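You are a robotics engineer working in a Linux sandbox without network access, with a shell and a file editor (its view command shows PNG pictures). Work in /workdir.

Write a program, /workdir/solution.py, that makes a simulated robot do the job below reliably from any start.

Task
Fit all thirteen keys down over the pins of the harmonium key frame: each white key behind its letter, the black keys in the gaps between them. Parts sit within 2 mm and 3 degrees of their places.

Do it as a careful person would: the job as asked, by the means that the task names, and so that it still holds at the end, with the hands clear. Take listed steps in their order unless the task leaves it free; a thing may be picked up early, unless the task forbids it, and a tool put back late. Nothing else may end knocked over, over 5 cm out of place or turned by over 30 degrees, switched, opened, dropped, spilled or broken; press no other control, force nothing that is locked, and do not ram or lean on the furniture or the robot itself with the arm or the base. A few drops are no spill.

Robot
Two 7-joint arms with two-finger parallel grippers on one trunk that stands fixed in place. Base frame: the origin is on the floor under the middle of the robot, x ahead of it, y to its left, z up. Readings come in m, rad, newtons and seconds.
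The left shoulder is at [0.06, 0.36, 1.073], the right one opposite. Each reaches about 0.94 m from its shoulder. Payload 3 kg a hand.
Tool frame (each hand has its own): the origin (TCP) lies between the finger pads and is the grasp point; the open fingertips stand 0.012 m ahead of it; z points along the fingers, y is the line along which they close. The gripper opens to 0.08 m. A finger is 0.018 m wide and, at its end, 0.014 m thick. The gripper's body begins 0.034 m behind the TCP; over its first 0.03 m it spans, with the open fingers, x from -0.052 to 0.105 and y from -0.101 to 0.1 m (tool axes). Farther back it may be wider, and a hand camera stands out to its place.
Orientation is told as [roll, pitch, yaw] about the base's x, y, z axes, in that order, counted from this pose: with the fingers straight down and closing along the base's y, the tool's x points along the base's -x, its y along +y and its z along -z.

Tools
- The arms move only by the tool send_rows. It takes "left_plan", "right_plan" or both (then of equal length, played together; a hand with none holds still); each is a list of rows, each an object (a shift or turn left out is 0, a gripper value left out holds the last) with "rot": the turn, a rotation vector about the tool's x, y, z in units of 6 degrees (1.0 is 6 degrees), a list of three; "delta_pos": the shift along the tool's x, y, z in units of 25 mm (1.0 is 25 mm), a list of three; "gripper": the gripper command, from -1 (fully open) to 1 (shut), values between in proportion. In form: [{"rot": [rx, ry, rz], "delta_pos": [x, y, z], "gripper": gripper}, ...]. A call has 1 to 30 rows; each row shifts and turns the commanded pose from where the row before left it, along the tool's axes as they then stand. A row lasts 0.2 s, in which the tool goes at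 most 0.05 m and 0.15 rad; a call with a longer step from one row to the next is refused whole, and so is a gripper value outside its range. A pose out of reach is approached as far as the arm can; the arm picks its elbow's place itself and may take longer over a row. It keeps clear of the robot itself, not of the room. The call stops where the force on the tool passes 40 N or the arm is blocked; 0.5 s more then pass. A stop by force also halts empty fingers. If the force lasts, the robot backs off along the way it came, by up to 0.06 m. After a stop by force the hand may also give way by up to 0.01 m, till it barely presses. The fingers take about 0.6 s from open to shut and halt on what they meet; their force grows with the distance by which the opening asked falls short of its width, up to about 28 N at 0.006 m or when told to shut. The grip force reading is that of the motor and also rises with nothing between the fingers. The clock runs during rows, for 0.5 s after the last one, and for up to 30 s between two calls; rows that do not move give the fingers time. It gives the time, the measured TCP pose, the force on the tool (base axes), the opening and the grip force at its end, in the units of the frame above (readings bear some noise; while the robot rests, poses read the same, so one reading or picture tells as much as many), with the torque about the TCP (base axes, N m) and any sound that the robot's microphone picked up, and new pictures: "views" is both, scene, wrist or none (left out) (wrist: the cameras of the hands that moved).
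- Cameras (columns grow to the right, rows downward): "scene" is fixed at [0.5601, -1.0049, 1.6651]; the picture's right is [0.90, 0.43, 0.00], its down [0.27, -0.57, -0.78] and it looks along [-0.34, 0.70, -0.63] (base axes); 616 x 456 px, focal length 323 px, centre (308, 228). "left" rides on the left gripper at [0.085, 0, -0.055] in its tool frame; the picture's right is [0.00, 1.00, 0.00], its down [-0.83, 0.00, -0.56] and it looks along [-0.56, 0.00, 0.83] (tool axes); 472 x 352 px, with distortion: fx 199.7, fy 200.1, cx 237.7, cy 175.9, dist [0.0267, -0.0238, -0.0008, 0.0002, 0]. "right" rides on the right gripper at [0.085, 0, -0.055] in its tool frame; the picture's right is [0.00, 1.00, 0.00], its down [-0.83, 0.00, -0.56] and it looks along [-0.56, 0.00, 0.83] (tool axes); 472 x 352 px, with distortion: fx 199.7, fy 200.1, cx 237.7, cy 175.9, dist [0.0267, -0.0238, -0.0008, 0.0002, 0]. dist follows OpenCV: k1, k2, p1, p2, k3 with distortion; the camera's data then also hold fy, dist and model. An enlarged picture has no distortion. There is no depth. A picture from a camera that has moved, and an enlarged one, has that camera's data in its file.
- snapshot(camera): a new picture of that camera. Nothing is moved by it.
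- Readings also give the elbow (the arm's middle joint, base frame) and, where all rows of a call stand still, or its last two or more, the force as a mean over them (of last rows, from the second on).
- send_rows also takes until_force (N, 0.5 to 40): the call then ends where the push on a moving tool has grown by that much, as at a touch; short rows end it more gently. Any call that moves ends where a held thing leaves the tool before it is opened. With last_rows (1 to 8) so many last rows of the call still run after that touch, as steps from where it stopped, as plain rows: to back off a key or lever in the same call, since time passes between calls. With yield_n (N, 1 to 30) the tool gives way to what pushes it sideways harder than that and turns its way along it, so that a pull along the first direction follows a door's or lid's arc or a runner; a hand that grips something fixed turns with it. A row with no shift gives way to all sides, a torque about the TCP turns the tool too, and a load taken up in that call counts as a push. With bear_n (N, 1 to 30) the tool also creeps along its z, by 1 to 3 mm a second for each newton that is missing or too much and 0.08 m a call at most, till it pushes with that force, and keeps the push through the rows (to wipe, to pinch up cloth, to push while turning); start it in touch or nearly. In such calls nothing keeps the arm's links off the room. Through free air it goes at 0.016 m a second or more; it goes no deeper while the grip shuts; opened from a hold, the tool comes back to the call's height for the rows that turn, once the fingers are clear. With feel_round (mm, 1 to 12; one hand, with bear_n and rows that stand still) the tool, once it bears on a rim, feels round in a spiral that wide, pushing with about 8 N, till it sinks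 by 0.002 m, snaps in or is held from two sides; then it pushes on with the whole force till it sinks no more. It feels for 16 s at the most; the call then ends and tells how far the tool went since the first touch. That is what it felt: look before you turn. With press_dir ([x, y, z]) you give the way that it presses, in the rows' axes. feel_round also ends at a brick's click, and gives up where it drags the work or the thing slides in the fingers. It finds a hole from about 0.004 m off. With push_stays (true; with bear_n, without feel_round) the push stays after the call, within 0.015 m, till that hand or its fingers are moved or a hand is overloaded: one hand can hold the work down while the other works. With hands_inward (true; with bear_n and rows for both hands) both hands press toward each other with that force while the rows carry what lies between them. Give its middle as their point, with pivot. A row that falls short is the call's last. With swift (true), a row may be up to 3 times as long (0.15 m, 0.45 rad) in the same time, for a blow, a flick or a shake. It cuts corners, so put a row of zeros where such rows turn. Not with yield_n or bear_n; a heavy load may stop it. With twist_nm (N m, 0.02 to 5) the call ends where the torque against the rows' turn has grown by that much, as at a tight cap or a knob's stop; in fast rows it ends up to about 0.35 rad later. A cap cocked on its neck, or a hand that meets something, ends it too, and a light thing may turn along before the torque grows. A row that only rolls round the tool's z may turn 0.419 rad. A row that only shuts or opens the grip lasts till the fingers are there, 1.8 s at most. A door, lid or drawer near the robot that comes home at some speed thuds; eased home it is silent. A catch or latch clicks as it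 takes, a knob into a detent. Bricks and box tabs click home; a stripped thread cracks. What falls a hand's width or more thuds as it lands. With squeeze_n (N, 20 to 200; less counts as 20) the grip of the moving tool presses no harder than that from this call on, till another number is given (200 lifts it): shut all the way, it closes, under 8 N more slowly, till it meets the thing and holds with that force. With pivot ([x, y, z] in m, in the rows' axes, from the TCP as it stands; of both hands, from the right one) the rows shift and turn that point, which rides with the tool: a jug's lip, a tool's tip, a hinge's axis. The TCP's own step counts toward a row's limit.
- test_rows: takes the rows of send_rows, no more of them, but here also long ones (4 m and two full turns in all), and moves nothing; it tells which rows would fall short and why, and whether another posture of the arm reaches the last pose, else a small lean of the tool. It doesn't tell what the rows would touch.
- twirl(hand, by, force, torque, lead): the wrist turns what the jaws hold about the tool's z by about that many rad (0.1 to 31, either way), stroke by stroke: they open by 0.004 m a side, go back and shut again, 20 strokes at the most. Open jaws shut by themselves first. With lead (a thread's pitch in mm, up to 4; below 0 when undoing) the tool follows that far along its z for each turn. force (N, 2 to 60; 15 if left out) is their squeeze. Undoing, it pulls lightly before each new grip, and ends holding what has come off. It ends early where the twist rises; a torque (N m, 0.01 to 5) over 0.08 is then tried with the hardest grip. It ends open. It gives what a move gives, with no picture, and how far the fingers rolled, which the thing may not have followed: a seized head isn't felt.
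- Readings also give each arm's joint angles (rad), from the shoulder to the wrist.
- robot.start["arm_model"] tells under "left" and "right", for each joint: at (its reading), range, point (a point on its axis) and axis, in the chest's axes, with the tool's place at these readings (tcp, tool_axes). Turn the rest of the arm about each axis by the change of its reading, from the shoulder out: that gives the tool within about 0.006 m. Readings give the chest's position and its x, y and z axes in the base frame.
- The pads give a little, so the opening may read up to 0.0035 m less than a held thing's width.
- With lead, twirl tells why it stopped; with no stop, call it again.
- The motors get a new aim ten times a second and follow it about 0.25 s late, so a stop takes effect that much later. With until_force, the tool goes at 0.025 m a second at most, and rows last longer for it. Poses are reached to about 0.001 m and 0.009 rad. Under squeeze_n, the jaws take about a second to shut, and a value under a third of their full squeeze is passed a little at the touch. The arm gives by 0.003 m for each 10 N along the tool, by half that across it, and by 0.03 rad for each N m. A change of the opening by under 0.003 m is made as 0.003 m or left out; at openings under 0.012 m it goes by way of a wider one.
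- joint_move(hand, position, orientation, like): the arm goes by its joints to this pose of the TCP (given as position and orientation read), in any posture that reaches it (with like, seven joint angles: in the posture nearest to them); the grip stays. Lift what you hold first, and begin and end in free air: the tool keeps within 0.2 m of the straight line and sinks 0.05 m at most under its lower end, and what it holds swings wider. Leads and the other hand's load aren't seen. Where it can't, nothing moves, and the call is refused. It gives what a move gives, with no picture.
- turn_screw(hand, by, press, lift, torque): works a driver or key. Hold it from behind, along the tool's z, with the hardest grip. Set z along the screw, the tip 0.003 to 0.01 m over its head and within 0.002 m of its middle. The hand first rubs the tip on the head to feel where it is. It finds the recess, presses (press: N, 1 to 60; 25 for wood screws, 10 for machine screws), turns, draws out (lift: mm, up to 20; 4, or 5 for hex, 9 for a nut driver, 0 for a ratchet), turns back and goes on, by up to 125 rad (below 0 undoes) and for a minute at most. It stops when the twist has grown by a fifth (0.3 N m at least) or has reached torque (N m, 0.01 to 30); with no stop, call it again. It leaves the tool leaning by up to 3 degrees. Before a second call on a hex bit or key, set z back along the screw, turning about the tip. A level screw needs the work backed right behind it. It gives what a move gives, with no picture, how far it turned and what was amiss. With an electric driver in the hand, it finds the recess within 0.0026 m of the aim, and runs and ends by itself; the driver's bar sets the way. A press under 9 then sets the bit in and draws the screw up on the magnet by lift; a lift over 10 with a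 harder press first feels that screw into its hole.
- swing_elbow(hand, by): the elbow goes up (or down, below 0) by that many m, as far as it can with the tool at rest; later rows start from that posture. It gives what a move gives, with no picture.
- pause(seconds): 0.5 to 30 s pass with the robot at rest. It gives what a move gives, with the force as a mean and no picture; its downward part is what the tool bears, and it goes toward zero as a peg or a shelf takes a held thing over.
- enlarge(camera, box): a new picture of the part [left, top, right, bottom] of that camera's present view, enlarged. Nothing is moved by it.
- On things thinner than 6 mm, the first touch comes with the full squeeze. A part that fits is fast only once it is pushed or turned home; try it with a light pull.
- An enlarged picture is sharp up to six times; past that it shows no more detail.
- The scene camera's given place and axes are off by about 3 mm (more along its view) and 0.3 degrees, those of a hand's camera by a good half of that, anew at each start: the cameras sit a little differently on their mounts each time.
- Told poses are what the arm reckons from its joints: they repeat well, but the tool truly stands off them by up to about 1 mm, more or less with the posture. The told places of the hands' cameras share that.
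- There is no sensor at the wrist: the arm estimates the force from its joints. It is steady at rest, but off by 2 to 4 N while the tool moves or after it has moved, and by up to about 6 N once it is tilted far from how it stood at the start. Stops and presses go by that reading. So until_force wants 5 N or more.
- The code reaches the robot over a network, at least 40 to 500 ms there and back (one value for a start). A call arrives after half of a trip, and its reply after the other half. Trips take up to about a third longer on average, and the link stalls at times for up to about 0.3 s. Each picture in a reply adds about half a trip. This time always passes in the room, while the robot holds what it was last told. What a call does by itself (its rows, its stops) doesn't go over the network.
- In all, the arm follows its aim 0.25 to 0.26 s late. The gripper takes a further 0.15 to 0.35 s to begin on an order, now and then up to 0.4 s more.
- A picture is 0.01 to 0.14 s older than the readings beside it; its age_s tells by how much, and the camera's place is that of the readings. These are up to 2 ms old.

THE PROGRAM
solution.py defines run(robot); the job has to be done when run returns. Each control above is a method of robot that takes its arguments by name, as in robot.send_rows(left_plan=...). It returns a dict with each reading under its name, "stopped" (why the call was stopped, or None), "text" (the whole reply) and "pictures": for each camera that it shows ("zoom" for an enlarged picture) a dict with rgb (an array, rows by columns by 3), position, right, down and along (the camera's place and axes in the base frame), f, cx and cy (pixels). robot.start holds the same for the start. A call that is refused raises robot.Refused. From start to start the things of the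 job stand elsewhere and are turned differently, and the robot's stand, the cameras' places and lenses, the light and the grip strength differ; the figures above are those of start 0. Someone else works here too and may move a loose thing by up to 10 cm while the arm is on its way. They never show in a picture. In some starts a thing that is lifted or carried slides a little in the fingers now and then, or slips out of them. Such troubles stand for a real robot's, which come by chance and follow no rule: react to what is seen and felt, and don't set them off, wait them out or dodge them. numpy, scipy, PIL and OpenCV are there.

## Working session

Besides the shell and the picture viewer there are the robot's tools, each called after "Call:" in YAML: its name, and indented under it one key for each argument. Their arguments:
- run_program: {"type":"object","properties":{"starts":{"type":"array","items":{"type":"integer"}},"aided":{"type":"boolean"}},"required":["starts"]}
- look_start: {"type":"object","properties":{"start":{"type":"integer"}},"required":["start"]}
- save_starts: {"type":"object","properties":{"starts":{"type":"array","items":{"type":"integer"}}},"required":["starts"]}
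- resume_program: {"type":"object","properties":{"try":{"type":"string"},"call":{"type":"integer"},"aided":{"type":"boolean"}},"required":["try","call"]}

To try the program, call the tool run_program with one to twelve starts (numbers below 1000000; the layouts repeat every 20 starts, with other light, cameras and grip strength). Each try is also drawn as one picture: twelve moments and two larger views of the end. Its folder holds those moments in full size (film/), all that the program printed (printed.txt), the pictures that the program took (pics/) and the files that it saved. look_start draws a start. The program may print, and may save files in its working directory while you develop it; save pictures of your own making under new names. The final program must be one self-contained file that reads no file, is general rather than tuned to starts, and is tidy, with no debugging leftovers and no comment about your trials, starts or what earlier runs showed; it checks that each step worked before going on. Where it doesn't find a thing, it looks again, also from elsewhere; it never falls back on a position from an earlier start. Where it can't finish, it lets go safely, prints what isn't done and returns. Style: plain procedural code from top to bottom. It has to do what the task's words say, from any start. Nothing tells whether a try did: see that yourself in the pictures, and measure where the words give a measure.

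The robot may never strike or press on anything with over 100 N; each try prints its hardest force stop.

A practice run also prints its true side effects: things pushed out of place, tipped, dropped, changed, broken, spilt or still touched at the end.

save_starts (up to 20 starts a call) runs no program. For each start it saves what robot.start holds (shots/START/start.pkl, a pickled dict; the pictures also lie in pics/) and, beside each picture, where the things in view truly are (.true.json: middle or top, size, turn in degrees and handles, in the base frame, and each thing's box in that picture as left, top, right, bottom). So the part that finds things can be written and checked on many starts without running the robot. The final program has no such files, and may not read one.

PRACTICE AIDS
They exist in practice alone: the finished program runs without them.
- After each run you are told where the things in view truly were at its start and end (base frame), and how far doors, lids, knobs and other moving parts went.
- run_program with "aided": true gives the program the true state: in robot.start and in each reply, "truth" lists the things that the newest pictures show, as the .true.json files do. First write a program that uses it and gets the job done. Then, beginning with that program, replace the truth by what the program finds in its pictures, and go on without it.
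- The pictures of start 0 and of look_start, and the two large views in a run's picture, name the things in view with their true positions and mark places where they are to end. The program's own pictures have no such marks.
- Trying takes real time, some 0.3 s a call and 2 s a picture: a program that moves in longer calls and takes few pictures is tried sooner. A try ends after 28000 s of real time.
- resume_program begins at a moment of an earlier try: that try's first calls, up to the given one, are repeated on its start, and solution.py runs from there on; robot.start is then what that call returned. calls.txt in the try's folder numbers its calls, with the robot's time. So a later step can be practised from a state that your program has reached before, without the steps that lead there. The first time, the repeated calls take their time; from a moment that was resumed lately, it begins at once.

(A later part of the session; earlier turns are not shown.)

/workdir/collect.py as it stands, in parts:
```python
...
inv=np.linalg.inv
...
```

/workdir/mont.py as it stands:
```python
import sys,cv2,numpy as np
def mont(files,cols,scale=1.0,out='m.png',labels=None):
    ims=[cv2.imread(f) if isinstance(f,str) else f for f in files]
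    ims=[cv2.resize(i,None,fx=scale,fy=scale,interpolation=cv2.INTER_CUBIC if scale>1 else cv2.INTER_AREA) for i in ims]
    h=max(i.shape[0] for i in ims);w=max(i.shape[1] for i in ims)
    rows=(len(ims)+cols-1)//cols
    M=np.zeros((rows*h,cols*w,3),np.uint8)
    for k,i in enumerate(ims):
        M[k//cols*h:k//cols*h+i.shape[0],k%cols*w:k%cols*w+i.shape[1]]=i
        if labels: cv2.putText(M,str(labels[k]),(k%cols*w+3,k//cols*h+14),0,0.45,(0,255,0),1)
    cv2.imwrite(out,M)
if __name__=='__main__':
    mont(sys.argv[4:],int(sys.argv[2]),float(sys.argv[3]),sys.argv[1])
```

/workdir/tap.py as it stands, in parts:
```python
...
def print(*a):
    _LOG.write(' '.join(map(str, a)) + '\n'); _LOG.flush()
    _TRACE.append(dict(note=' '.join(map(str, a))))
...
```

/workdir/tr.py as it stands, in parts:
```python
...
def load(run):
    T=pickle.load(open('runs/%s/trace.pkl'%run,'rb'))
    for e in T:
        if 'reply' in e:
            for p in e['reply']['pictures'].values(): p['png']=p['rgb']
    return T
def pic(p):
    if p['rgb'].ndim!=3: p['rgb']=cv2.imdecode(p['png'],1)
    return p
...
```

View /workdir/v/b.png

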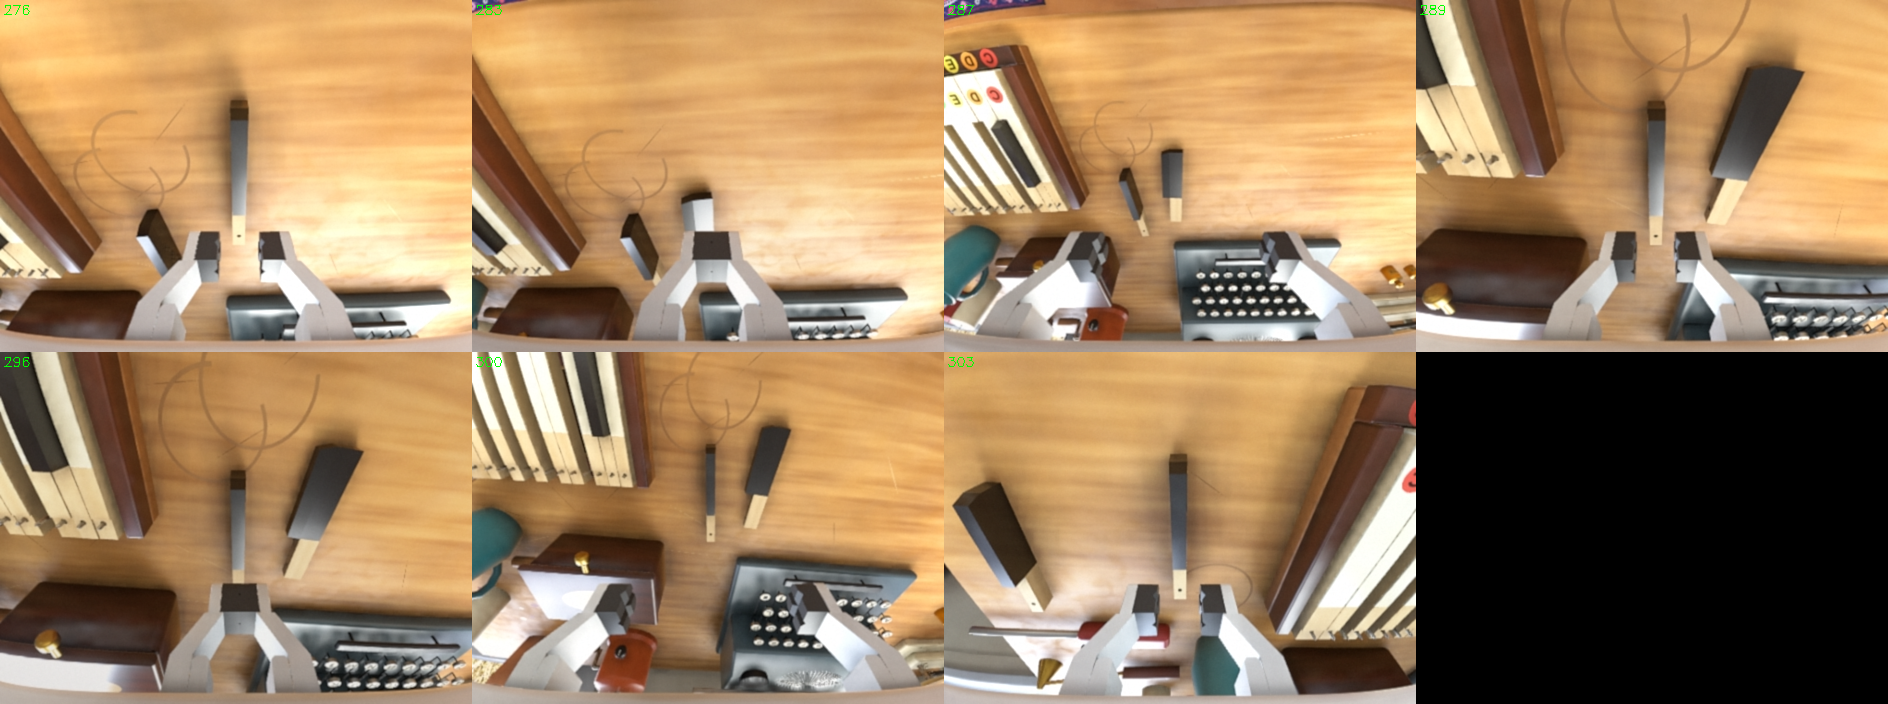

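```bash
cd /workdir && sed -n 63,72p runs/009_start106/log.txt | cut -c1-170 | sed 's/the force on the tool.*//'; python3 tr.py 009_start106 "STOP" 12 8 0 z | grep -v "it \|STOP"; cp v/a.png v/b.png; echo; sed -n 13,21p runs/009_start107/log.txt | cut -c1-170| sed 's/the force on the tool.*//'; sed -n 113,121p runs/009_start100/log.txt | cut -c1-170| sed 's/the force on the tool.*//';  sed -n 134,143p runs/009_start100/log.txt | cut -c1-170| sed 's/the force on the tool.*//'
```

```text
  width 0.0121 33.0
lift a
carry a
  it 0 dH [ 0.66 -0.42 -0.9   0.06  0.54  0.56] 0.98 dF [ 0.12 -1.63 -1.12  0.    0.   -6.  ] 0.34 front [ 0.6   1.89 35.1 ] rear [ 0.6   2.42 34.75]
  it 1 dH [ 0.01  0.01  0.01  0.08  0.11 -0.13] 0.99 dF [ 0.03  0.22 -0.24  0.    0.   -0.59] 0.36 front [-0.08 -0.92 29.43] rear [-0.08 -0.35 29.66]
  it 2 dH [  1.34   0.12  -4.57   0.25 -69.34  -1.56] 0.98 dF [ 0.    0.09  0.19  0.    0.   -1.09] 0.35 front [ 0.95 -0.23 14.62] rear [ 0.55 -0.04 25.62]
   STOP stopped in row 3 (right hand): 
  it 3 dH [  0.61   0.09  -1.98   0.25 -27.73  -1.39] 0.97 dF [ 0.13 -0.18 -0.14  0.    0.    1.08] 0.35 front [ 1.25 -0.31 13.72] rear [ 0.73 -0.37 26.17]
release a
approach b right
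178 carry a
179    t 198.7 [0.6121, -0.0905, 0.8879] 0.012 []
        TRUTH white a key [0.646, -0.088, 0.872] -90.0 2
183    t 201.9 [0.6112, -0.0928, 0.8825] 0.012 []
        TRUTH white a key [0.646, -0.091, 0.867] -90.0 1
185    t 204.2 [0.6111, -0.0923, 0.8708] 0.0121 []
        TRUTH white a key [0.646, -0.09, 0.857] -90.0 5
189    t 207.1 [0.6113, -0.0926, 0.8705] 0.0121 []
192 release a
193    t 209.6 [0.6113, -0.0925, 0.8705] 0.0181 []
        TRUTH white a key [0.645, -0.091, 0.852] -88.0 35
194    t 211.3 [0.611, -0.0928, 0.9096] 0.0181 []
195    t 212.6 [0.6109, -0.0927, 0.9397] 0.0181 []
196 approach b right
197    t 215.5 [0.6269, -0.3621, 0.8846] 0.0211 []

  width 0.0125 25.2
lift c
carry c
  it 0 dH [ 0.22 -2.51  0.28  0.   -1.07  3.44] 0.97 dF [-0.32  2.41  1.44  0.    0.    5.57] 0.27 front [ 0.64 -4.67 33.37] rear [ 0.66 -5.52 33.79]
  it 1 dH [-0.02  0.03  0.04  0.05  0.15 -0.38] 0.97 dF [ 0.27 -0.17 -0.62  0.    0.    1.42] 0.28 front [-0.36 -0.32 29.45] rear [-0.33 -1.4  29.92]
  it 2 dH [  1.6    0.22  -4.2    0.05 -73.58  -3.8 ] 0.97 dF [-0.02  0.06  0.35  0.    0.   -3.4 ] 0.33 front [ 1.2  -0.09 14.51] rear [ 0.78 -0.02 25.74]
   STOP stopped in row 3 (right hand): 
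  it 3 dH [  0.84  -0.    -2.92   0.03 -48.78  -0.12] 0.99 dF [0.02 0.   0.   0.   0.   2.21] 0.26 front [ 1.32 -0.58 13.18] rear [ 0.87 -0.78 24.84]
release c
  width 0.0106 22.7
lift f#
carry f#
  it 0 dH [-0.09 -1.2   0.12  1.31  0.9   0.53] 0.83 dF [-0.18 -0.03 -0.32  0.    0.    0.04] 1.0 front [-14.74  -1.38  34.78] rear [-14.74  -1.4   34.59]
  it 1 dH [-0.  0.  0.  0. -0. -0.] 0.83 dF [ 0.25 -0.03  0.3   0.    0.    0.2 ] 1.0 front [ 0.68  0.08 28.88] rear [ 0.68  0.05 28.69]
   STOP stopped in row 5 (left hand): 
  it 2 dH [ 0.  0.  0. -0.  0.  0.] 0.83 dF [-0.37  0.31 -0.06  0.    0.   -0.25] 0.99 front [ 0.42 -0.36 20.02] rear [ 0.41 -0.09 20.37]
   STOP stopped in row 5 (left hand): 
  it 3 dH [ 0.  0.  0.  0. -0. -0.] 0.83 dF [ 0.18 -0.16 -0.02  0.    0.    0.09] 0.98 front [-0.67 -0.95 13.05] rear [-0.67 -0.46 13.85]
a# right table [ 2.35  1.37  1.04 -0.23 -0.21  6.75] 0.94
  width 0.0106 23.5
lift a#
carry a#
  it 0 dH [ 0.48  1.34 -0.29 -1.18 -7.24 -1.16] 0.84 dF [-0.17 -0.17  0.25  0.    0.    0.18] 0.99 front [-14.7    1.58  35.82] rear [-14.71   0.96  37.18]
  it 1 dH [-0.  0. -0. -0.  0. -0.] 0.84 dF [ 0.05  0.22 -0.09  0.    0.    0.24] 0.97 front [-0.14 -0.89 29.87] rear [-0.14 -0.52 29.74]
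  it 2 dH [ 0.  0. -0. -0.  0. -0.] 0.84 dF [ 0.    0.2  -0.14  0.    0.    0.04] 0.95 front [-0.01 -0.56 19.35] rear [-0.01 -0.22 19.27]
   STOP stopped in row 3 (right hand): 
  it 3 dH [ 0.  0. -0.  0. -0. -0.] 0.84 dF [0.05 0.02 0.02 0.   0.   0.01] 0.97 front [-0.03 -0.52 19.28] rear [-0.03 -0.07 19.12]
release a#
```

View /workdir/v/b.png

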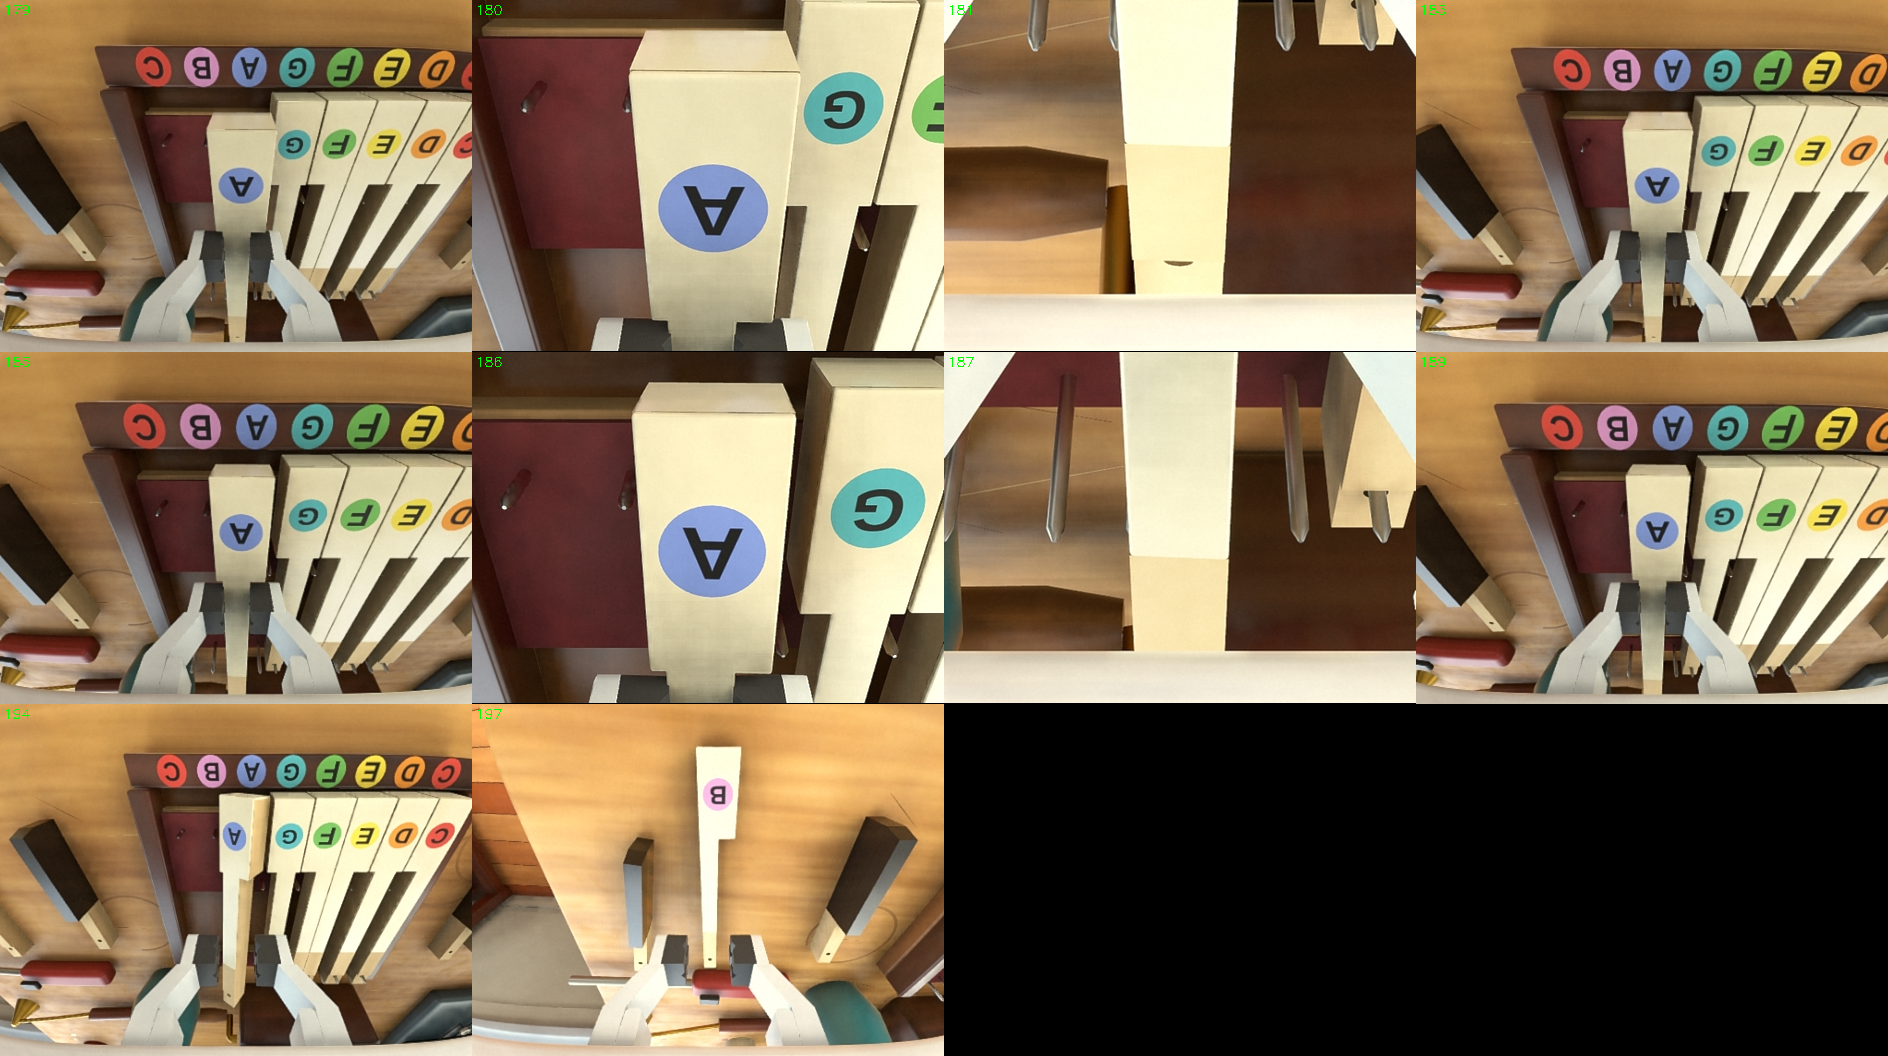

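```bash
cd /workdir && cat > t1.py <<'EOF'
from tr import *
ims=[];lab=[]
for s in (101,104,107):
    T=load('009_start%d'%s)
    i=[i for i,e in enumerate(T) if e.get('note','').startswith('pads')][s%2]
    for j in (i-2,i+1,i+2,i+3):
        for c,p in T[j]['reply']['pictures'].items(): ims.append(pic(p)['rgb'][...,::-1].copy()); lab.append('%d %d'%(s,j))
mont(ims,4,1,'v/a.png',lab)
print(T[i+1]['reply']['text'][:300], {k:v for k,v in T[i+1]['reply']['pictures']['zoom'].items() if k not in('rgb','png')})
EOF
python3 t1.py
```

```text
4.41 times; it has an f, cx and cy of its own {'position': array([ 0.5148, -0.3193,  1.1043]), 'right': array([1.0e-04, 1.0e+00, 1.5e-03]), 'down': array([ 0.8266, -0.001 ,  0.5628]), 'along': array([ 0.5628,  0.0012, -0.8266]), 'f': 881.6, 'cx': 577.0, 'cy': -171.4, 'age_s': 0.025}
```

View /workdir/v/a.png

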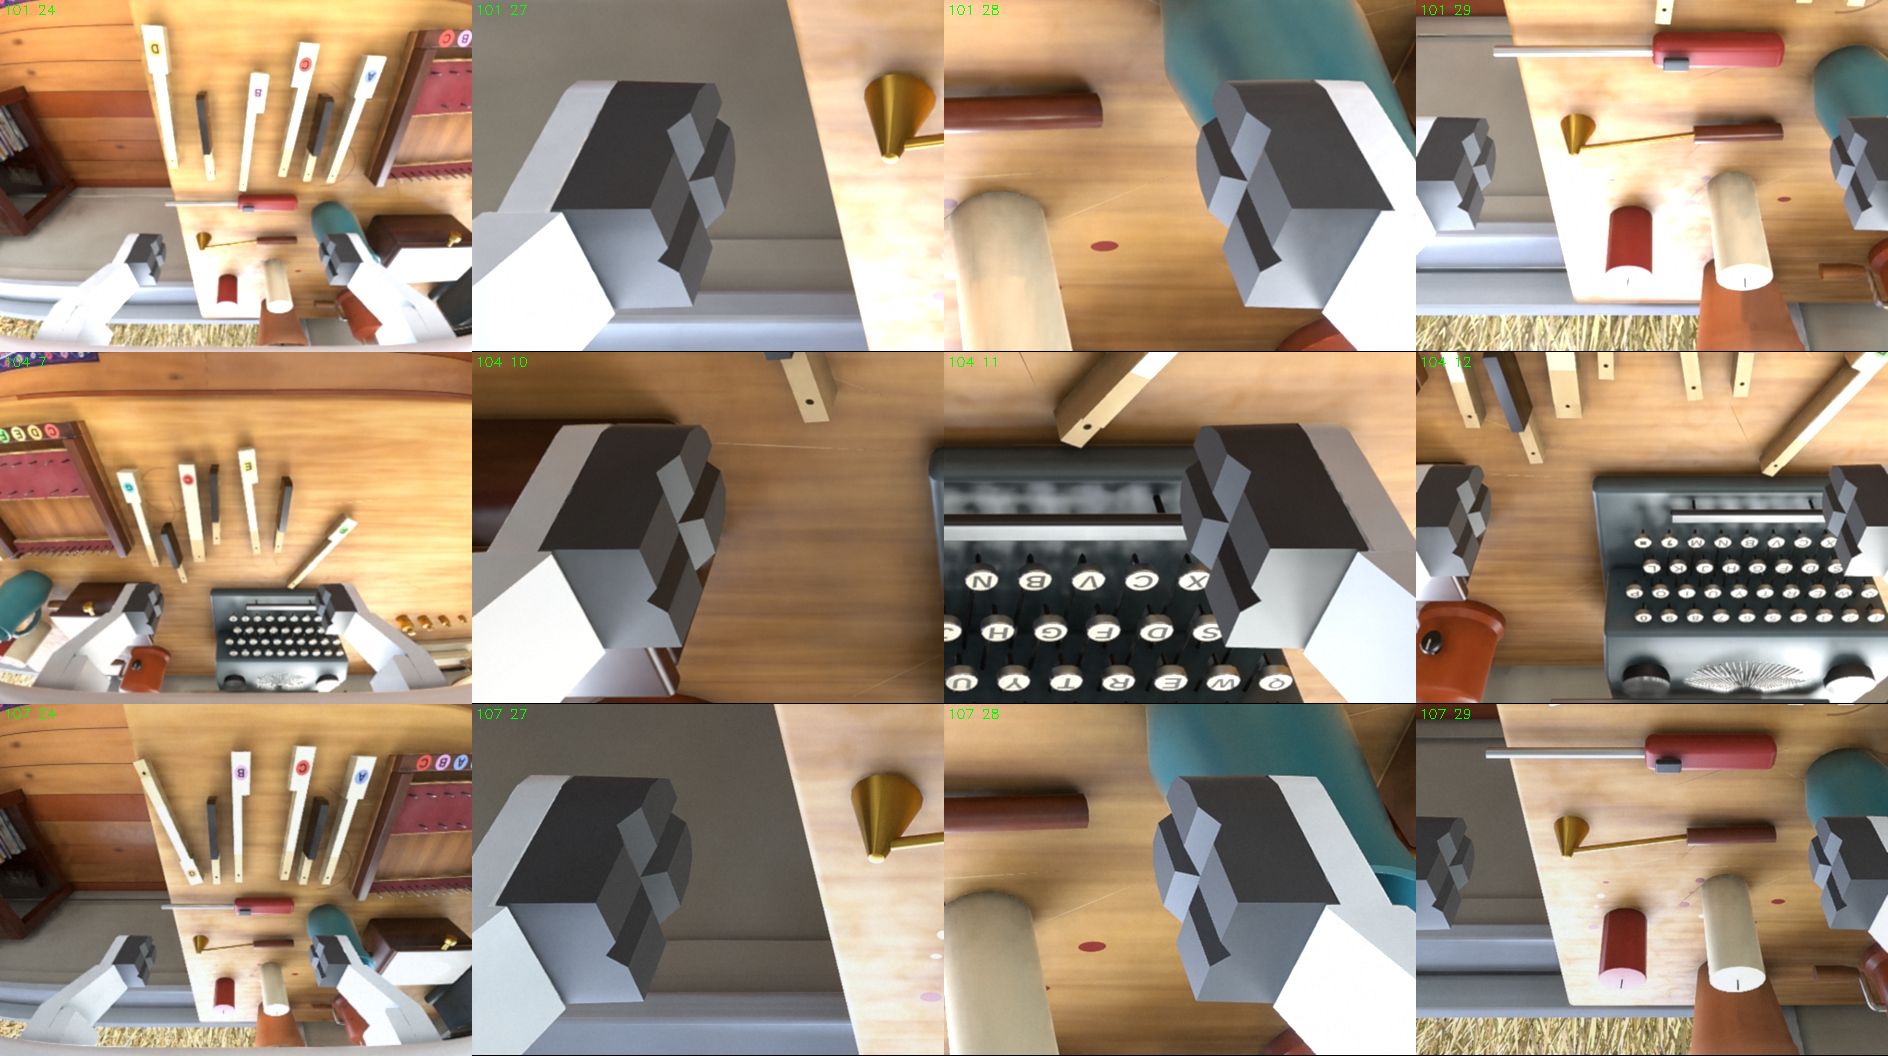

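```bash
mkdir -p /workdir/src && cd /workdir && cat > src/a_geometry.py <<'EOF'
"""Fit the thirteen keys of a harmonium over the pins of its key frame.

The hand cameras find the frame and the keys by matching the edges of their known
shapes.  Each key is gripped by its top, measured in the fingers, lined up with the
frame in the same view, lowered onto its pins and checked.  White keys go in first.

Poses are 4 x 4 matrices in the base frame.  The frame and the keys have x from the
front of the white keys to the back, y toward low C and z up from their underside.
"""
import itertools
from types import SimpleNamespace

import cv2
import numpy as np
from numpy.linalg import inv, norm
from scipy.spatial.transform import Rotation

MM = 0.001

# ---------------------------------------------------------------- the parts, in mm

# Sides of each white key's tail; its head is 22.5 wide and 48 long.
TAILS = {"low C": (-1.75, 11.25), "D": (-7.25, 7.25), "E": (-11.25, 1.75), "F": (-0.75, 11.25),
         "G": (-4.5, 8.25), "A": (-8.25, 4.5), "B": (-11.25, 0.75), "high C": (-11.25, 11.25)}
WHITES = list(TAILS)
# Hue of each letter's dot, in degrees.
HUES = {"low C": 0, "D": 28, "E": 52, "F": 110, "G": 180, "A": 225, "B": 315, "high C": 0}
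# The white keys to either side of each black one.
BLACKS = {"C#": ("low C", "D"), "D#": ("D", "E"), "F#": ("F", "G"), "G#": ("G", "A"), "A#": ("A", "B")}
SLOT_Y = {name: 82.25 - 23.5 * i for i, name in enumerate(WHITES)}
SLOT_Y.update({"C#": 73.25, "D#": 44.25, "F#": 3.75, "G#": -23.5, "A#": -50.75})
FELT_Z = 27.0
DOTS_X, DOTS_Z, DOT_RADIUS = -11.0, 30.75, 8.5
FRAME_BOXES = MM * np.array([[[-20, -109, 0], [194, 109, 27]], [[-20, -109, 0], [-1, 109, 31]],
                             [[0, 95, 0], [194, 109, 40]], [[0, -109, 0], [194, -95, 40]]])
PIN_BOXES = MM * np.array([[[24, -85, 0], [70, 85, 41]], [[174, -85, 0], [178, 90, 53]]])


# ---------------------------------------------------------------- poses

def pose_of(position=(0, 0, 0), rotvec=(0, 0, 0)):
    pose = np.eye(4)
    pose[:3, :3] = Rotation.from_rotvec(rotvec).as_matrix()
    pose[:3, 3] = position
    return pose


def shift(x=0.0, y=0.0, z=0.0):
    return pose_of((x, y, z))


def turn(x=0.0, y=0.0, z=0.0):
    return pose_of(rotvec=(x, y, z))


def twist(pose):
    """A pose as six numbers: its position and its rotation vector."""
    return np.r_[pose[:3, 3], Rotation.from_matrix(pose[:3, :3]).as_rotvec()]


def apply(pose, points):
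    return np.asarray(points) @ pose[:3, :3].T + pose[:3, 3]


def heading(pose):
    return np.arctan2(pose[1, 0], pose[0, 0])


def level_at(pose, point):
    """Upright axes at a point of a thing, with x along the thing's heading."""
    return pose_of(apply(pose, point), (0, 0, heading(pose)))


def raised(pose, height):
    return shift(z=height) @ pose


DOWNWARD = turn(y=np.pi)


# ---------------------------------------------------------------- shapes

def corners(boxes):
    return np.array([point for box in boxes for point in itertools.product(*box.T)])


def key_boxes(kind):
    """A key as boxes: first the head of a white key or the cap of a black one, then the tail."""
    if kind == "black":
        return MM * np.array([[[50, -5.5, 0], [135, 5.5, 31.5]], [[135, -6.1, 0], [190, 6.1, 19]]])
    right, left = TAILS[kind]
    return MM * np.array([[[0, -11.25, 0], [48, 11.25, 20]], [[48, right, 0], [190, left, 20]]])


def key_middle(kind):
    points = corners(key_boxes(kind))
    return (points.min(0) + points.max(0)) / 2


def lying(kind, quarters):
    """The pose of a key that rests on the bench, rolled by quarter turns, about its middle."""
    pose = turn(x=quarters * np.pi / 2)
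    if kind != "black" and quarters % 2:
        overhang = 11.25 + TAILS[kind][0] if quarters == 1 else 11.25 - TAILS[kind][1]
        pose = turn(y=np.arctan2(overhang, 142)) @ pose
    x, y, _ = apply(pose, key_middle(kind))
    return shift(-x, -y, -apply(pose, corners(key_boxes(kind)))[:, 2].min()) @ pose


def hand_boxes(opening):
    """The fingers and the gripper's body as boxes in the tool frame."""
    w = opening / 2 / MM
    finger = np.array([[[-9, w, -8], [9, w + 14, 12]], [[-12, w + 4, -20], [12, w + 30, -8]],
                       [[-13, w + 15, -34], [13, w + 55, -18]]])
    other = finger * [1, -1, 1]
    other[:, :, 1] = other[:, ::-1, 1]
    return MM * np.concatenate([finger, other, [[[-52, -101, -64], [16, 101, -34]]]])


def hidden(points, eye, boxes):
    """Which points have one of the boxes between them and the eye."""
    ray = eye - points
    ray = np.where(np.abs(ray) < 1e-9, 1e-9, ray)
    t = (boxes[None] - points[:, None, None]) / ray[:, None, None]
    enter, leave = t.min(2).max(2), t.max(2).min(2)
    return ((leave > np.maximum(enter, 0) + 0.004) & (enter < 1)).any(1)


# Edges are rows of point, direction and sign.  The sign is 1 where the picture is
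# brighter to the left of the direction, -1 where it is darker and 0 where it may be either.

def line(start, end, sign=0, step=3.0):
    start, end = np.array(start, float), np.array(end, float)
    length = norm(end - start)
    count = max(2, int(length / step))
    margin = min(0.8 / length, 0.3)
    along = np.linspace(margin, 1 - margin, count)[:, None]
    return np.hstack([(start + along * (end - start)) * MM,
                      np.tile((end - start) / length, (count, 1)), np.full((count, 1), sign)])


def circle(middle, radius, sign, count):
    angle = np.arange(count) * 2 * np.pi / count
    outward = np.stack([np.cos(angle), np.sin(angle), 0 * angle], 1)
    return np.hstack([(middle + radius * outward) * MM, np.cross([0, 0, 1], outward), np.full((count, 1), sign)])


def outline(points, eye):
    """The edges that bound a convex solid as the eye sees it."""
    rays = points - eye / MM
    axis = rays.mean(0)
    across = np.linalg.svd(axis[None])[2][1:]
    flat = rays @ across.T / (rays @ axis)[:, None] * norm(axis)
    hull = points[cv2.convexHull(flat.astype(np.float32), returnPoints=False).ravel()]
    return [line(a, b, 0, 3.0 if abs(a[0] - b[0]) > 10 else 1.2) for a, b in zip(hull, np.roll(hull, -1, 0))]


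def head_edges(eye):
    """What all white keys have in common, seen from above."""
    return np.vstack([line((0, 11.25, 20), (0, -11.25, 20), 1, 1.5), line((0, -11.25, 20), (48, -11.25, 20), 1),
                      line((48, 11.25, 20), (0, 11.25, 20), 1), circle((22, 0, 20.1), DOT_RADIUS, -1, 28)])


def key_edges(kind, eye):
    """The edges of a key that show from the eye, which is given in the key's own frame."""
    boxes = key_boxes(kind)
    sight = eye - key_middle(kind)
    from_above = sight[2] > abs(sight[1]) * 0.6
    if kind == "black":
        profile = [(50, 6.1, 0), (135, 6.1, 0), (50, 6.1, 19), (135, 6.1, 19), (54, 5.5, 31.5), (135, 5.5, 31.5)]
        edges = outline(np.array([(x, side * y, z) for x, y, z in profile for side in (-1, 1)]), eye)
        if from_above:
            edges += [line((136, -6.1, 19), (190, -6.1, 19), 1), line((190, 6.1, 19), (136, 6.1, 19), 1),
                      line((190, -6.1, 19), (190, 6.1, 19), 1, 1.2), circle((176, 0, 19), 2, -1, 12)]
        else:
            edges += outline(corners(boxes[1:]) / MM, eye)
        boxes[0, 0, 0] = 54 * MM
    elif from_above:
        right, left = TAILS[kind]
        edges = [head_edges(eye), line((48, right, 20), (171, right, 20), 1), line((171, left, 20), (48, left, 20), 1),
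                 line((135, right, 20), (135, left, 20), 1, 1.0), line((190, right, 18.8), (190, left, 18.8), 1, 1.5),
                 circle((176, (right + left) / 2, 18.8), 2, -1, 10)]
        edges += [line((48, a, 20), (48, b, 20), 1, 1.2) for a, b in ((-11.25, right), (left, 11.25)) if b - a > 2]
        return np.vstack(edges)
    else:
        edges = outline(corners(boxes[:1]) / MM, eye) + outline(corners(boxes[1:]) / MM, eye)
    edges = np.vstack(edges)
    return edges[~hidden(edges[:, :3], eye, boxes)]


def dot_edges(eye):
    return np.vstack([circle((DOTS_X, SLOT_Y[name], DOTS_Z), DOT_RADIUS, 1, 24) for name in WHITES])


EOF
cat > src/b_vision.py <<'EOF'
# ---------------------------------------------------------------- matching shapes to pictures

def camera_pose(picture):
    u, _, v = np.linalg.svd(np.stack([picture["right"], picture["down"], picture["along"]], 1))
    pose = shift(*picture["position"])
    pose[:3, :3] = u @ v
    return pose


def make_view(picture, correction, screens):
    """A picture with its camera; screens are the (pose, boxes) that may hide things in it."""
    return SimpleNamespace(pose=camera_pose(picture) @ correction, rgb=picture["rgb"].astype(np.float32),
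                           focal=np.array([picture["f"], picture.get("fy", picture["f"])]),
                           centre=np.array([picture["cx"], picture["cy"]]), dist=picture.get("dist"),
                           screens=screens)


def project(view, points):
    local = apply(inv(view.pose), points)
    depth = np.maximum(local[..., 2], 1e-3)
    x, y = local[..., 0] / depth, local[..., 1] / depth
    if view.dist is not None:
        k1, k2, p1, p2, k3 = view.dist
        r2 = np.minimum(x * x + y * y, 2.6)
        gain = 1 + r2 * (k1 + r2 * (k2 + r2 * k3))
        x, y = (x * gain + 2 * p1 * x * y + p2 * (r2 + 2 * x * x),
                y * gain + p1 * (r2 + 2 * y * y) + 2 * p2 * x * y)
    return np.stack([x, y], -1) * view.focal + view.centre


def sample(image, pixels):
    flat = pixels.astype(np.float32).reshape(len(pixels), -1, 2)
    values = cv2.remap(image, flat[..., 0], flat[..., 1], cv2.INTER_LINEAR, borderMode=cv2.BORDER_REPLICATE)
    return values.reshape(pixels.shape[:-1] + image.shape[2:])


def in_sight(view, points, screens=()):
    pixels = project(view, points)
    seen = ((pixels > 3) & (pixels < np.array(view.rgb.shape[1::-1]) - 4)).all(1)
    for pose, boxes in [*view.screens, *screens]:
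        seen &= ~hidden(apply(inv(pose), points), apply(inv(pose), view.pose[:3, 3]), boxes)
    return seen


def expected_edges(view, edges_of, pose, screens):
    """A shape's edges in a view: own points, pixels, normals, signs and pixels per metre."""
    eye = view.pose[:3, 3]
    edges = edges_of(apply(inv(pose), eye))
    edges = edges[in_sight(view, apply(pose, edges[:, :3]), screens)]
    points = apply(pose, edges[:, :3])
    pixels = project(view, points)
    along = project(view, apply(pose, edges[:, :3] + 1e-4 * edges[:, 3:6])) - pixels
    along /= norm(along, axis=1)[:, None] + 1e-12
    normals = np.stack([-along[:, 1], along[:, 0]], 1)
    scale = view.focal[0] / ((points - eye) @ view.pose[:3, 2])
    return edges[:, :3], pixels, normals, edges[:, 6], scale


def nearest_edges(view, pixels, normals, signs, reach):
    """How far along each normal the picture has its edge, in pixels, and whether it has one."""
    steps = np.arange(-np.ceil(reach.max()) - 2.5, np.ceil(reach.max()) + 2.6, 0.5)
    aside = np.array([-1.0, 0, 1])[:, None] * (normals[:, ::-1] * [1, -1])[:, None, None]
    profile = sample(view.rgb, pixels[:, None, None] + steps[:, None, None] * normals[:, None, None] + aside).mean(2)
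    taps = np.arange(-4, 5) * 0.5
    kernel = taps * np.exp(-taps ** 2 / 1.28)
    slope = np.lib.stride_tricks.sliding_window_view(profile, 9, axis=1) @ (kernel / (kernel @ taps))
    strength = norm(slope, axis=2) * (slope.sum(2) * signs[:, None] <= 0)
    before, here, after, steps = strength[:, :-2], strength[:, 1:-1], strength[:, 2:], steps[5:-5]
    peaks = (here >= before) & (here > after) & (here > 4) & (np.abs(steps) <= reach[:, None])
    score = peaks * np.sqrt(here) * np.exp(-(steps / reach[:, None]) ** 2)
    best = np.arange(len(pixels)), score.argmax(1)
    bend = np.minimum(before[best] - 2 * here[best] + after[best], -1e-6)
    return steps[best[1]] + 0.25 * (before[best] - after[best]) / bend, peaks.any(1)


def fit(views, edges_of, pose, pivot, spread, screens=(), reaches=(2.5, 1.5, 1.0, 0.8)):
    """Move a shape about the pivot's axes till its edges lie on those of the pictures.

    spread tells how far each of the six ways may plausibly be off, reaches how far to
    look in each round, in mm.  Gives the pose and the share of the edges that match.
    """
    def moved(motion):
        return pivot @ pose_of(motion[:3], motion[3:]) @ inv(pivot) @ pose

    def misses(motion):
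        at = moved(motion)
        return np.concatenate([((project(view, apply(at, points)) - pixels) * normals).sum(1) / unit
                               for view, points, pixels, normals, unit in matches])

    motion, stiffness = np.zeros(6), 1 / np.square(spread)
    for reach in reaches:
        matches, expected = [], 0
        for view in views:
            points, pixels, normals, signs, scale = expected_edges(view, edges_of, moved(motion), screens)
            if len(points):
                offsets, found = nearest_edges(view, pixels, normals, signs, np.clip(reach * MM * scale, 2, 20))
                matches.append((view, points[found], (pixels + normals * offsets[:, None])[found], normals[found],
                                np.maximum(1, 0.35 * MM * scale[found])))
                expected += len(points)
        if sum(len(match[1]) for match in matches) < 12:
            return pose, 0.0
        miss = misses(motion)
        slopes = np.stack([(misses(motion + nudge) - miss) / 1e-5 for nudge in np.eye(6) * 1e-5], 1)
        step = np.zeros(6)
        for tolerance in (3 * reach, 1.5 * reach, reach, 0.7):
            weight = 1 / (1 + ((miss + slopes @ step) / tolerance) ** 2) ** 2
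            step = -np.linalg.solve(slopes.T @ (slopes * weight[:, None]) + np.diag(stiffness),
                                    slopes.T @ (weight * miss) + stiffness * motion)
        motion = motion + step
    return moved(motion), float((np.abs(misses(motion)) < 1).sum() / expected)


def search(view, edges_of, pose, pivot, spans, step=1.5 * MM, screens=()):
    """Try a shape on a grid of poses within the six spans; gives the best and its score."""
    points, _, normals, signs, scale = expected_edges(view, edges_of, pose, screens)
    if len(points) < 12:
        return pose, 0.0
    axes = [np.arange(-(span // size), span // size + 1) * size for span, size in zip(spans, [step] * 3 + [step / 0.08] * 3)]
    shifts = np.array(list(itertools.product(*axes[:3]))) @ pivot[:3, :3].T
    probe = normals * (0.7 * step * scale + 0.8)[:, None]
    image = cv2.GaussianBlur(view.rgb, (0, 0), 0.4 + 0.3 * step * np.median(scale))
    best = pose, 0.0
    for rotvec in itertools.product(*axes[3:]):
        turned = pivot @ turn(*rotvec) @ inv(pivot) @ pose
        pixels = project(view, apply(turned, points) + shifts[:, None])
        change = sample(image, pixels + probe) - sample(image, pixels - probe)
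        contrast = norm(change, axis=2) * (change.sum(2) * signs <= 0)
        score = (contrast / (contrast + 30)).mean(1)
        if score.max() > best[1]:
            best = shift(*shifts[score.argmax()]) @ turned, score.max()
    return best


EOF
cat > dev.py <<'EOF'
import glob,os
os.chdir('/workdir')
exec(''.join(open(f).read() for f in sorted(glob.glob('/workdir/src/*.py'))))
from tr import load,pic
from mont import mont
np.set_printoptions(precision=2,suppress=True,linewidth=200)
def tool_of(r,h):
    T=shift(*r[h+'_position']); T[:3,:3]=Rotation.from_euler('xyz',r[h+'_orientation']).as_matrix()@DOWNWARD[:3,:3]; return T
def draw(view,edges_of,pose,screens=(),sc=1.0,im=None):
    if im is None: im=cv2.resize(view.rgb[...,::-1].astype(np.uint8),None,fx=sc,fy=sc,interpolation=cv2.INTER_CUBIC)
    P,uv,n,sg,scale=expected_edges(view,edges_of,pose,screens)
    if len(P):
        off,ok=nearest_edges(view,uv,n,sg,np.clip(0.8*MM*scale,2,20)); good=ok&(np.abs(off)<np.maximum(1,0.35*MM*scale))
        for a,g,o in zip(uv,good,ok): cv2.circle(im,tuple(np.round(((a+.5)*sc-.5)*16).astype(int)),14,(0,200,0) if g else (0,0,255) if o else (255,0,255),-1,cv2.LINE_AA,4)
    return im
def truth_pose(t):
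    dx=0.0865 if 'frame' in t['name'] else 0.120 if 'black' in t['name'] else 0.0945
    return pose_of([*t['centre'][:2],0.8],[0,0,np.radians(t['yaw']+90)])@shift(-dx)
def kind_of(t):
    n=t['name']
    if n=='black key': return 'black'
    if n.startswith('white ') and n.endswith(' key'):
        n=n[6:-4]; return n[:-1]+n[-1].upper()
EOF
cat > t2.py <<'EOF'
from dev import *
def pad_edges(eye,w=40.0,a=10.0,z0=-9.0):
    E=[]
    for s in (-1,1):
        E+=[line((9,s*(w+a),z0),(9,s*(w+a),11),0,1.0),line((9,s*(w+1),z0),(9,s*(w+a),z0),0,0.7),line((9,s*(w+2),12),(9,s*(w+13),12),0,0.7)]
    return np.vstack(E)
ims=[];R=[]
for s in range(100,110):
    T=load('009_start%d'%s)
    for i in [i for i,e in enumerate(T) if e.get('note','').startswith('pads')]:
        h=T[i]['note'].split()[1]; r=T[i-2]['reply']
        told=camera_pose(r['pictures'][h]); mount=inv(tool_of(r,h))@told
        if s==100: print(twist(mount)*1000,mount[:3,:3])
        nominal=np.eye(4); nominal[:3,:3]=[[0,-.8271,-.5621],[1,0,0],[0,-.5621,.8271]]; nominal[:3,3]=[.085,0,-.055]
        tool=told@inv(nominal)
        vs=[make_view(pic(T[i+j]['reply']['pictures']['zoom']),np.eye(4),[]) for j in (1,2,3)]
        E=lambda eye:pad_edges(eye,r[h+'_width']/2/MM)
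        P,q=search(vs[2],E,tool,tool,[.005,.005,.005,0,0,0],0.001)
        P,q2=fit(vs[:2],E,P,P,[.005]*3+[.0001]*3,reaches=(1.5,1,.7,.5))
        d=twist(inv(tool)@P)*1000; R.append(d); print(s,h,r[h+'_width'],d,round(q,2),round(q2,2), twist(inv(nominal)@mount)*1000)
        if s in(101,104): ims+=[draw(v,E,P) for v in vs[:2]]
print(np.mean(R,0),np.std(R,0)); mont(ims,4,1,'v/a.png')
EOF
python3 t2.py
```

```text
[  85.71   -0.1   -55.03 -467.64 -468.98 1517.73] [[ 0.   -0.83 -0.56]
 [ 1.    0.   -0.  ]
 [ 0.   -0.56  0.83]]
100 left 0.08 [ 1.8  -3.09 -4.72 -0.   -0.    0.  ] 0.78 0.7 [-0.1  -0.57 -0.42 -1.14 -0.27 -1.99]
[  84.99    0.46  -54.27 -467.49 -468.2  1519.46] [[ 0.   -0.83 -0.56]
 [ 1.    0.   -0.  ]
 [ 0.   -0.56  0.83]]
100 right 0.08 [ 1.16  3.22 -5.59 -0.    0.    0.  ] 0.72 0.69 [ 0.46 -0.4   0.61 -0.41 -0.36 -0.35]
101 left 0.0799 [ 1.99 -2.45 -5.74 -0.    0.    0.  ] 0.76 0.51 [ 0.09  0.33  0.22 -0.86  0.57  0.28]
101 right 0.0799 [ 1.54  3.87 -4.81 -0.    0.    0.  ] 0.71 0.59 [-0.48 -0.34  0.5  -1.08 -0.53  0.59]
102 left 0.08 [-1.68 -0.54 -0.61 -0.   -0.    0.  ] 0.81 0.66 [-0.2  -0.24 -0.53  0.44  0.61  1.4 ]
102 right 0.08 [ 3.69  2.85 -3.6   0.   -0.   -0.  ] 0.8 0.72 [ 0.5  -0.54  0.27  1.5  -0.14  0.6 ]
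103 left 0.0801 [ 3.44 -3.24 -6.8  -0.    0.    0.  ] 0.67 0.69 [ 0.2  -0.16 -0.47 -0.36 -1.71  0.07]
103 right 0.0801 [ 2.66  3.28 -3.78 -0.   -0.    0.  ] 0.76 0.74 [ 0.13 -0.25  0.55  0.08 -2.05 -1.14]
104 left 0.0801 [-0.65 -3.5  -1.85 -0.   -0.    0.  ] 0.72 0.49 [-0.53  0.03  0.14  1.22 -0.78  1.25]
104 right 0.0801 [ 3.03  4.61 -5.37 -0.    0.    0.  ] 0.66 0.39 [ 0.1  -0.75  0.22  0.64 -0.64  0.95]
105 left 0.08 [-2.35  1.4  -0.64  0.   -0.   -0.  ] 0.81 0.7 [-0.4  -0.14 -0.33 -0.14 -0.67 -0.64]
105 right 0.08 [ 0.09 -1.1  -0.91  0.    0.   -0.  ] 0.7 0.7 [ 0.7  -0.64  0.41  0.3  -1.81 -0.51]
106 left 0.08 [ 2.41 -3.12 -4.69  0.   -0.   -0.  ] 0.76 0.66 [-0.16 -0.22 -0.39  0.08 -0.75 -1.89]
106 right 0.08 [ 3.57  1.51 -5.06 -0.    0.    0.  ] 0.71 0.68 [ 0.49 -0.35  0.52  1.28  0.71 -0.33]
107 left 0.0802 [ 2.35 -4.41 -3.16 -0.   -0.   -0.  ] 0.64 0.38 [ 0.4  -0.05 -0.28 -0.2   2.23 -0.67]
107 right 0.0802 [ 3.97  3.53 -5.91  0.    0.   -0.  ] 0.61 0.45 [-0.07 -0.28  0.77 -0.72  2.04 -0.88]
108 left 0.08 [-1.38  1.28 -0.46 -0.01  0.    0.  ] 0.79 0.69 [ 0.1   0.14 -0.39 -1.36  1.07 -0.61]
108 right 0.08 [ 3.06  1.94 -5.18  0.    0.   -0.  ] 0.73 0.68 [ 0.2  -0.25  0.55 -1.5   0.87 -1.98]
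109 left 0.0801 [-1.84 -0.49  0.75 -0.    0.    0.  ] 0.77 0.65 [ 0.2   0.36  0.   -0.61  1.81  1.22]
109 right 0.0801 [ 2.62  2.94 -5.85  0.   -0.   -0.  ] 0.74 0.69 [-0.5  -0.18  0.97 -1.08  1.01  0.81]
[ 1.47  0.42 -3.7  -0.    0.    0.  ] [1.99 2.84 2.21 0.   0.   0.  ]
```

View /workdir/v/a.png

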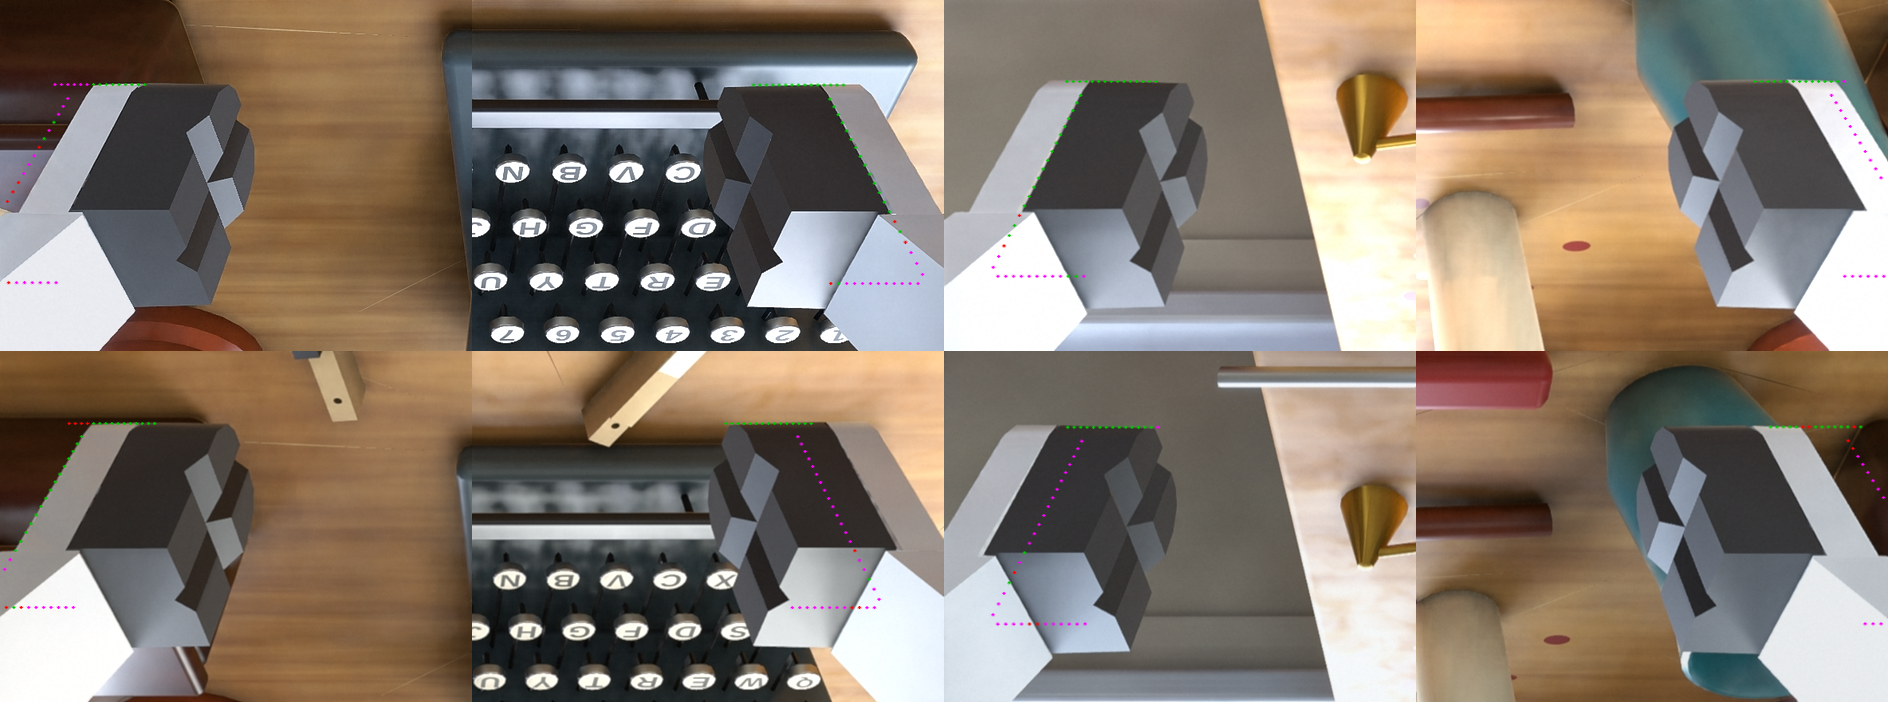

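```bash
cd /workdir && cat > t3.py <<'EOF'
from dev import *
nominal=np.eye(4); nominal[:3,:3]=[[0,-.8271,-.5621],[1,0,0],[0,-.5621,.8271]]; nominal[:3,3]=[.085,0,-.055]
def ray(p,u): return nominal[:3,:3]@[(u[0]-p['cx'])/p['f'],(u[1]-p['cy'])/p['f'],1]
T=load('009_start101'); i=[i for i,e in enumerate(T) if e.get('note','').startswith('pads')][0]
p1,p2=[T[i+j]['reply']['pictures']['zoom'] for j in (1,2)]
pairs=dict(inner_top=((169,209),(792-472,211)),outer_top=((70,209),(889-472,212)),outer_tip=((137,86),(823-472,87)),far_inner=((210,302),(747-472,306)),far_outer=((135,307),(824-472,309)),white_tip=((92,87),(867-472,88)),link=((84,212),(878-472,215)))
for x in (9.0,):
  for n,(a,b) in pairs.items():
    r1,r2=ray(p1,a),ray(p2,b); xx=-x if 'far' in n else x
    P=[nominal[:3,3]*1000+r*(xx-85)/r[0] for r in (r1,r2)]
    t=80/(r2[1]/-r2[0]-r1[1]/-r1[0])
    print(n,P[0],P[1],'if y=40:',nominal[:3,3]*1000+r1*t/-r1[0])
EOF
python3 t3.py
```

```text
inner_top [  9.   -38.27  -6.66] [ 9.   39.62 -6.85] if y=40: [  6.94 -39.31  -5.35]
outer_top [  9.   -47.56  -6.66] [ 9.   48.64 -6.95] if y=40: [ 21.8  -39.55 -14.8 ]
outer_tip [  9.  -47.2   7.7] [ 9.   48.66  7.57] if y=40: [ 21.57 -39.39  -2.67]
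far_inner [ -9.   -38.89  -5.93] [-9.   39.93 -6.33] if y=40: [-10.41 -39.47  -5.2 ]
far_outer [ -9.   -46.62  -6.46] [-9.   47.92 -6.64] if y=40: [  5.46 -39.45 -13.92]
white_tip [  9.   -51.97   7.57] [ 9.   53.3   7.44] if y=40: [ 27.24 -39.49  -7.45]
link [  9.   -46.11  -6.96] [ 9.   47.47 -7.25] if y=40: [ 20.02 -39.42 -13.93]
```

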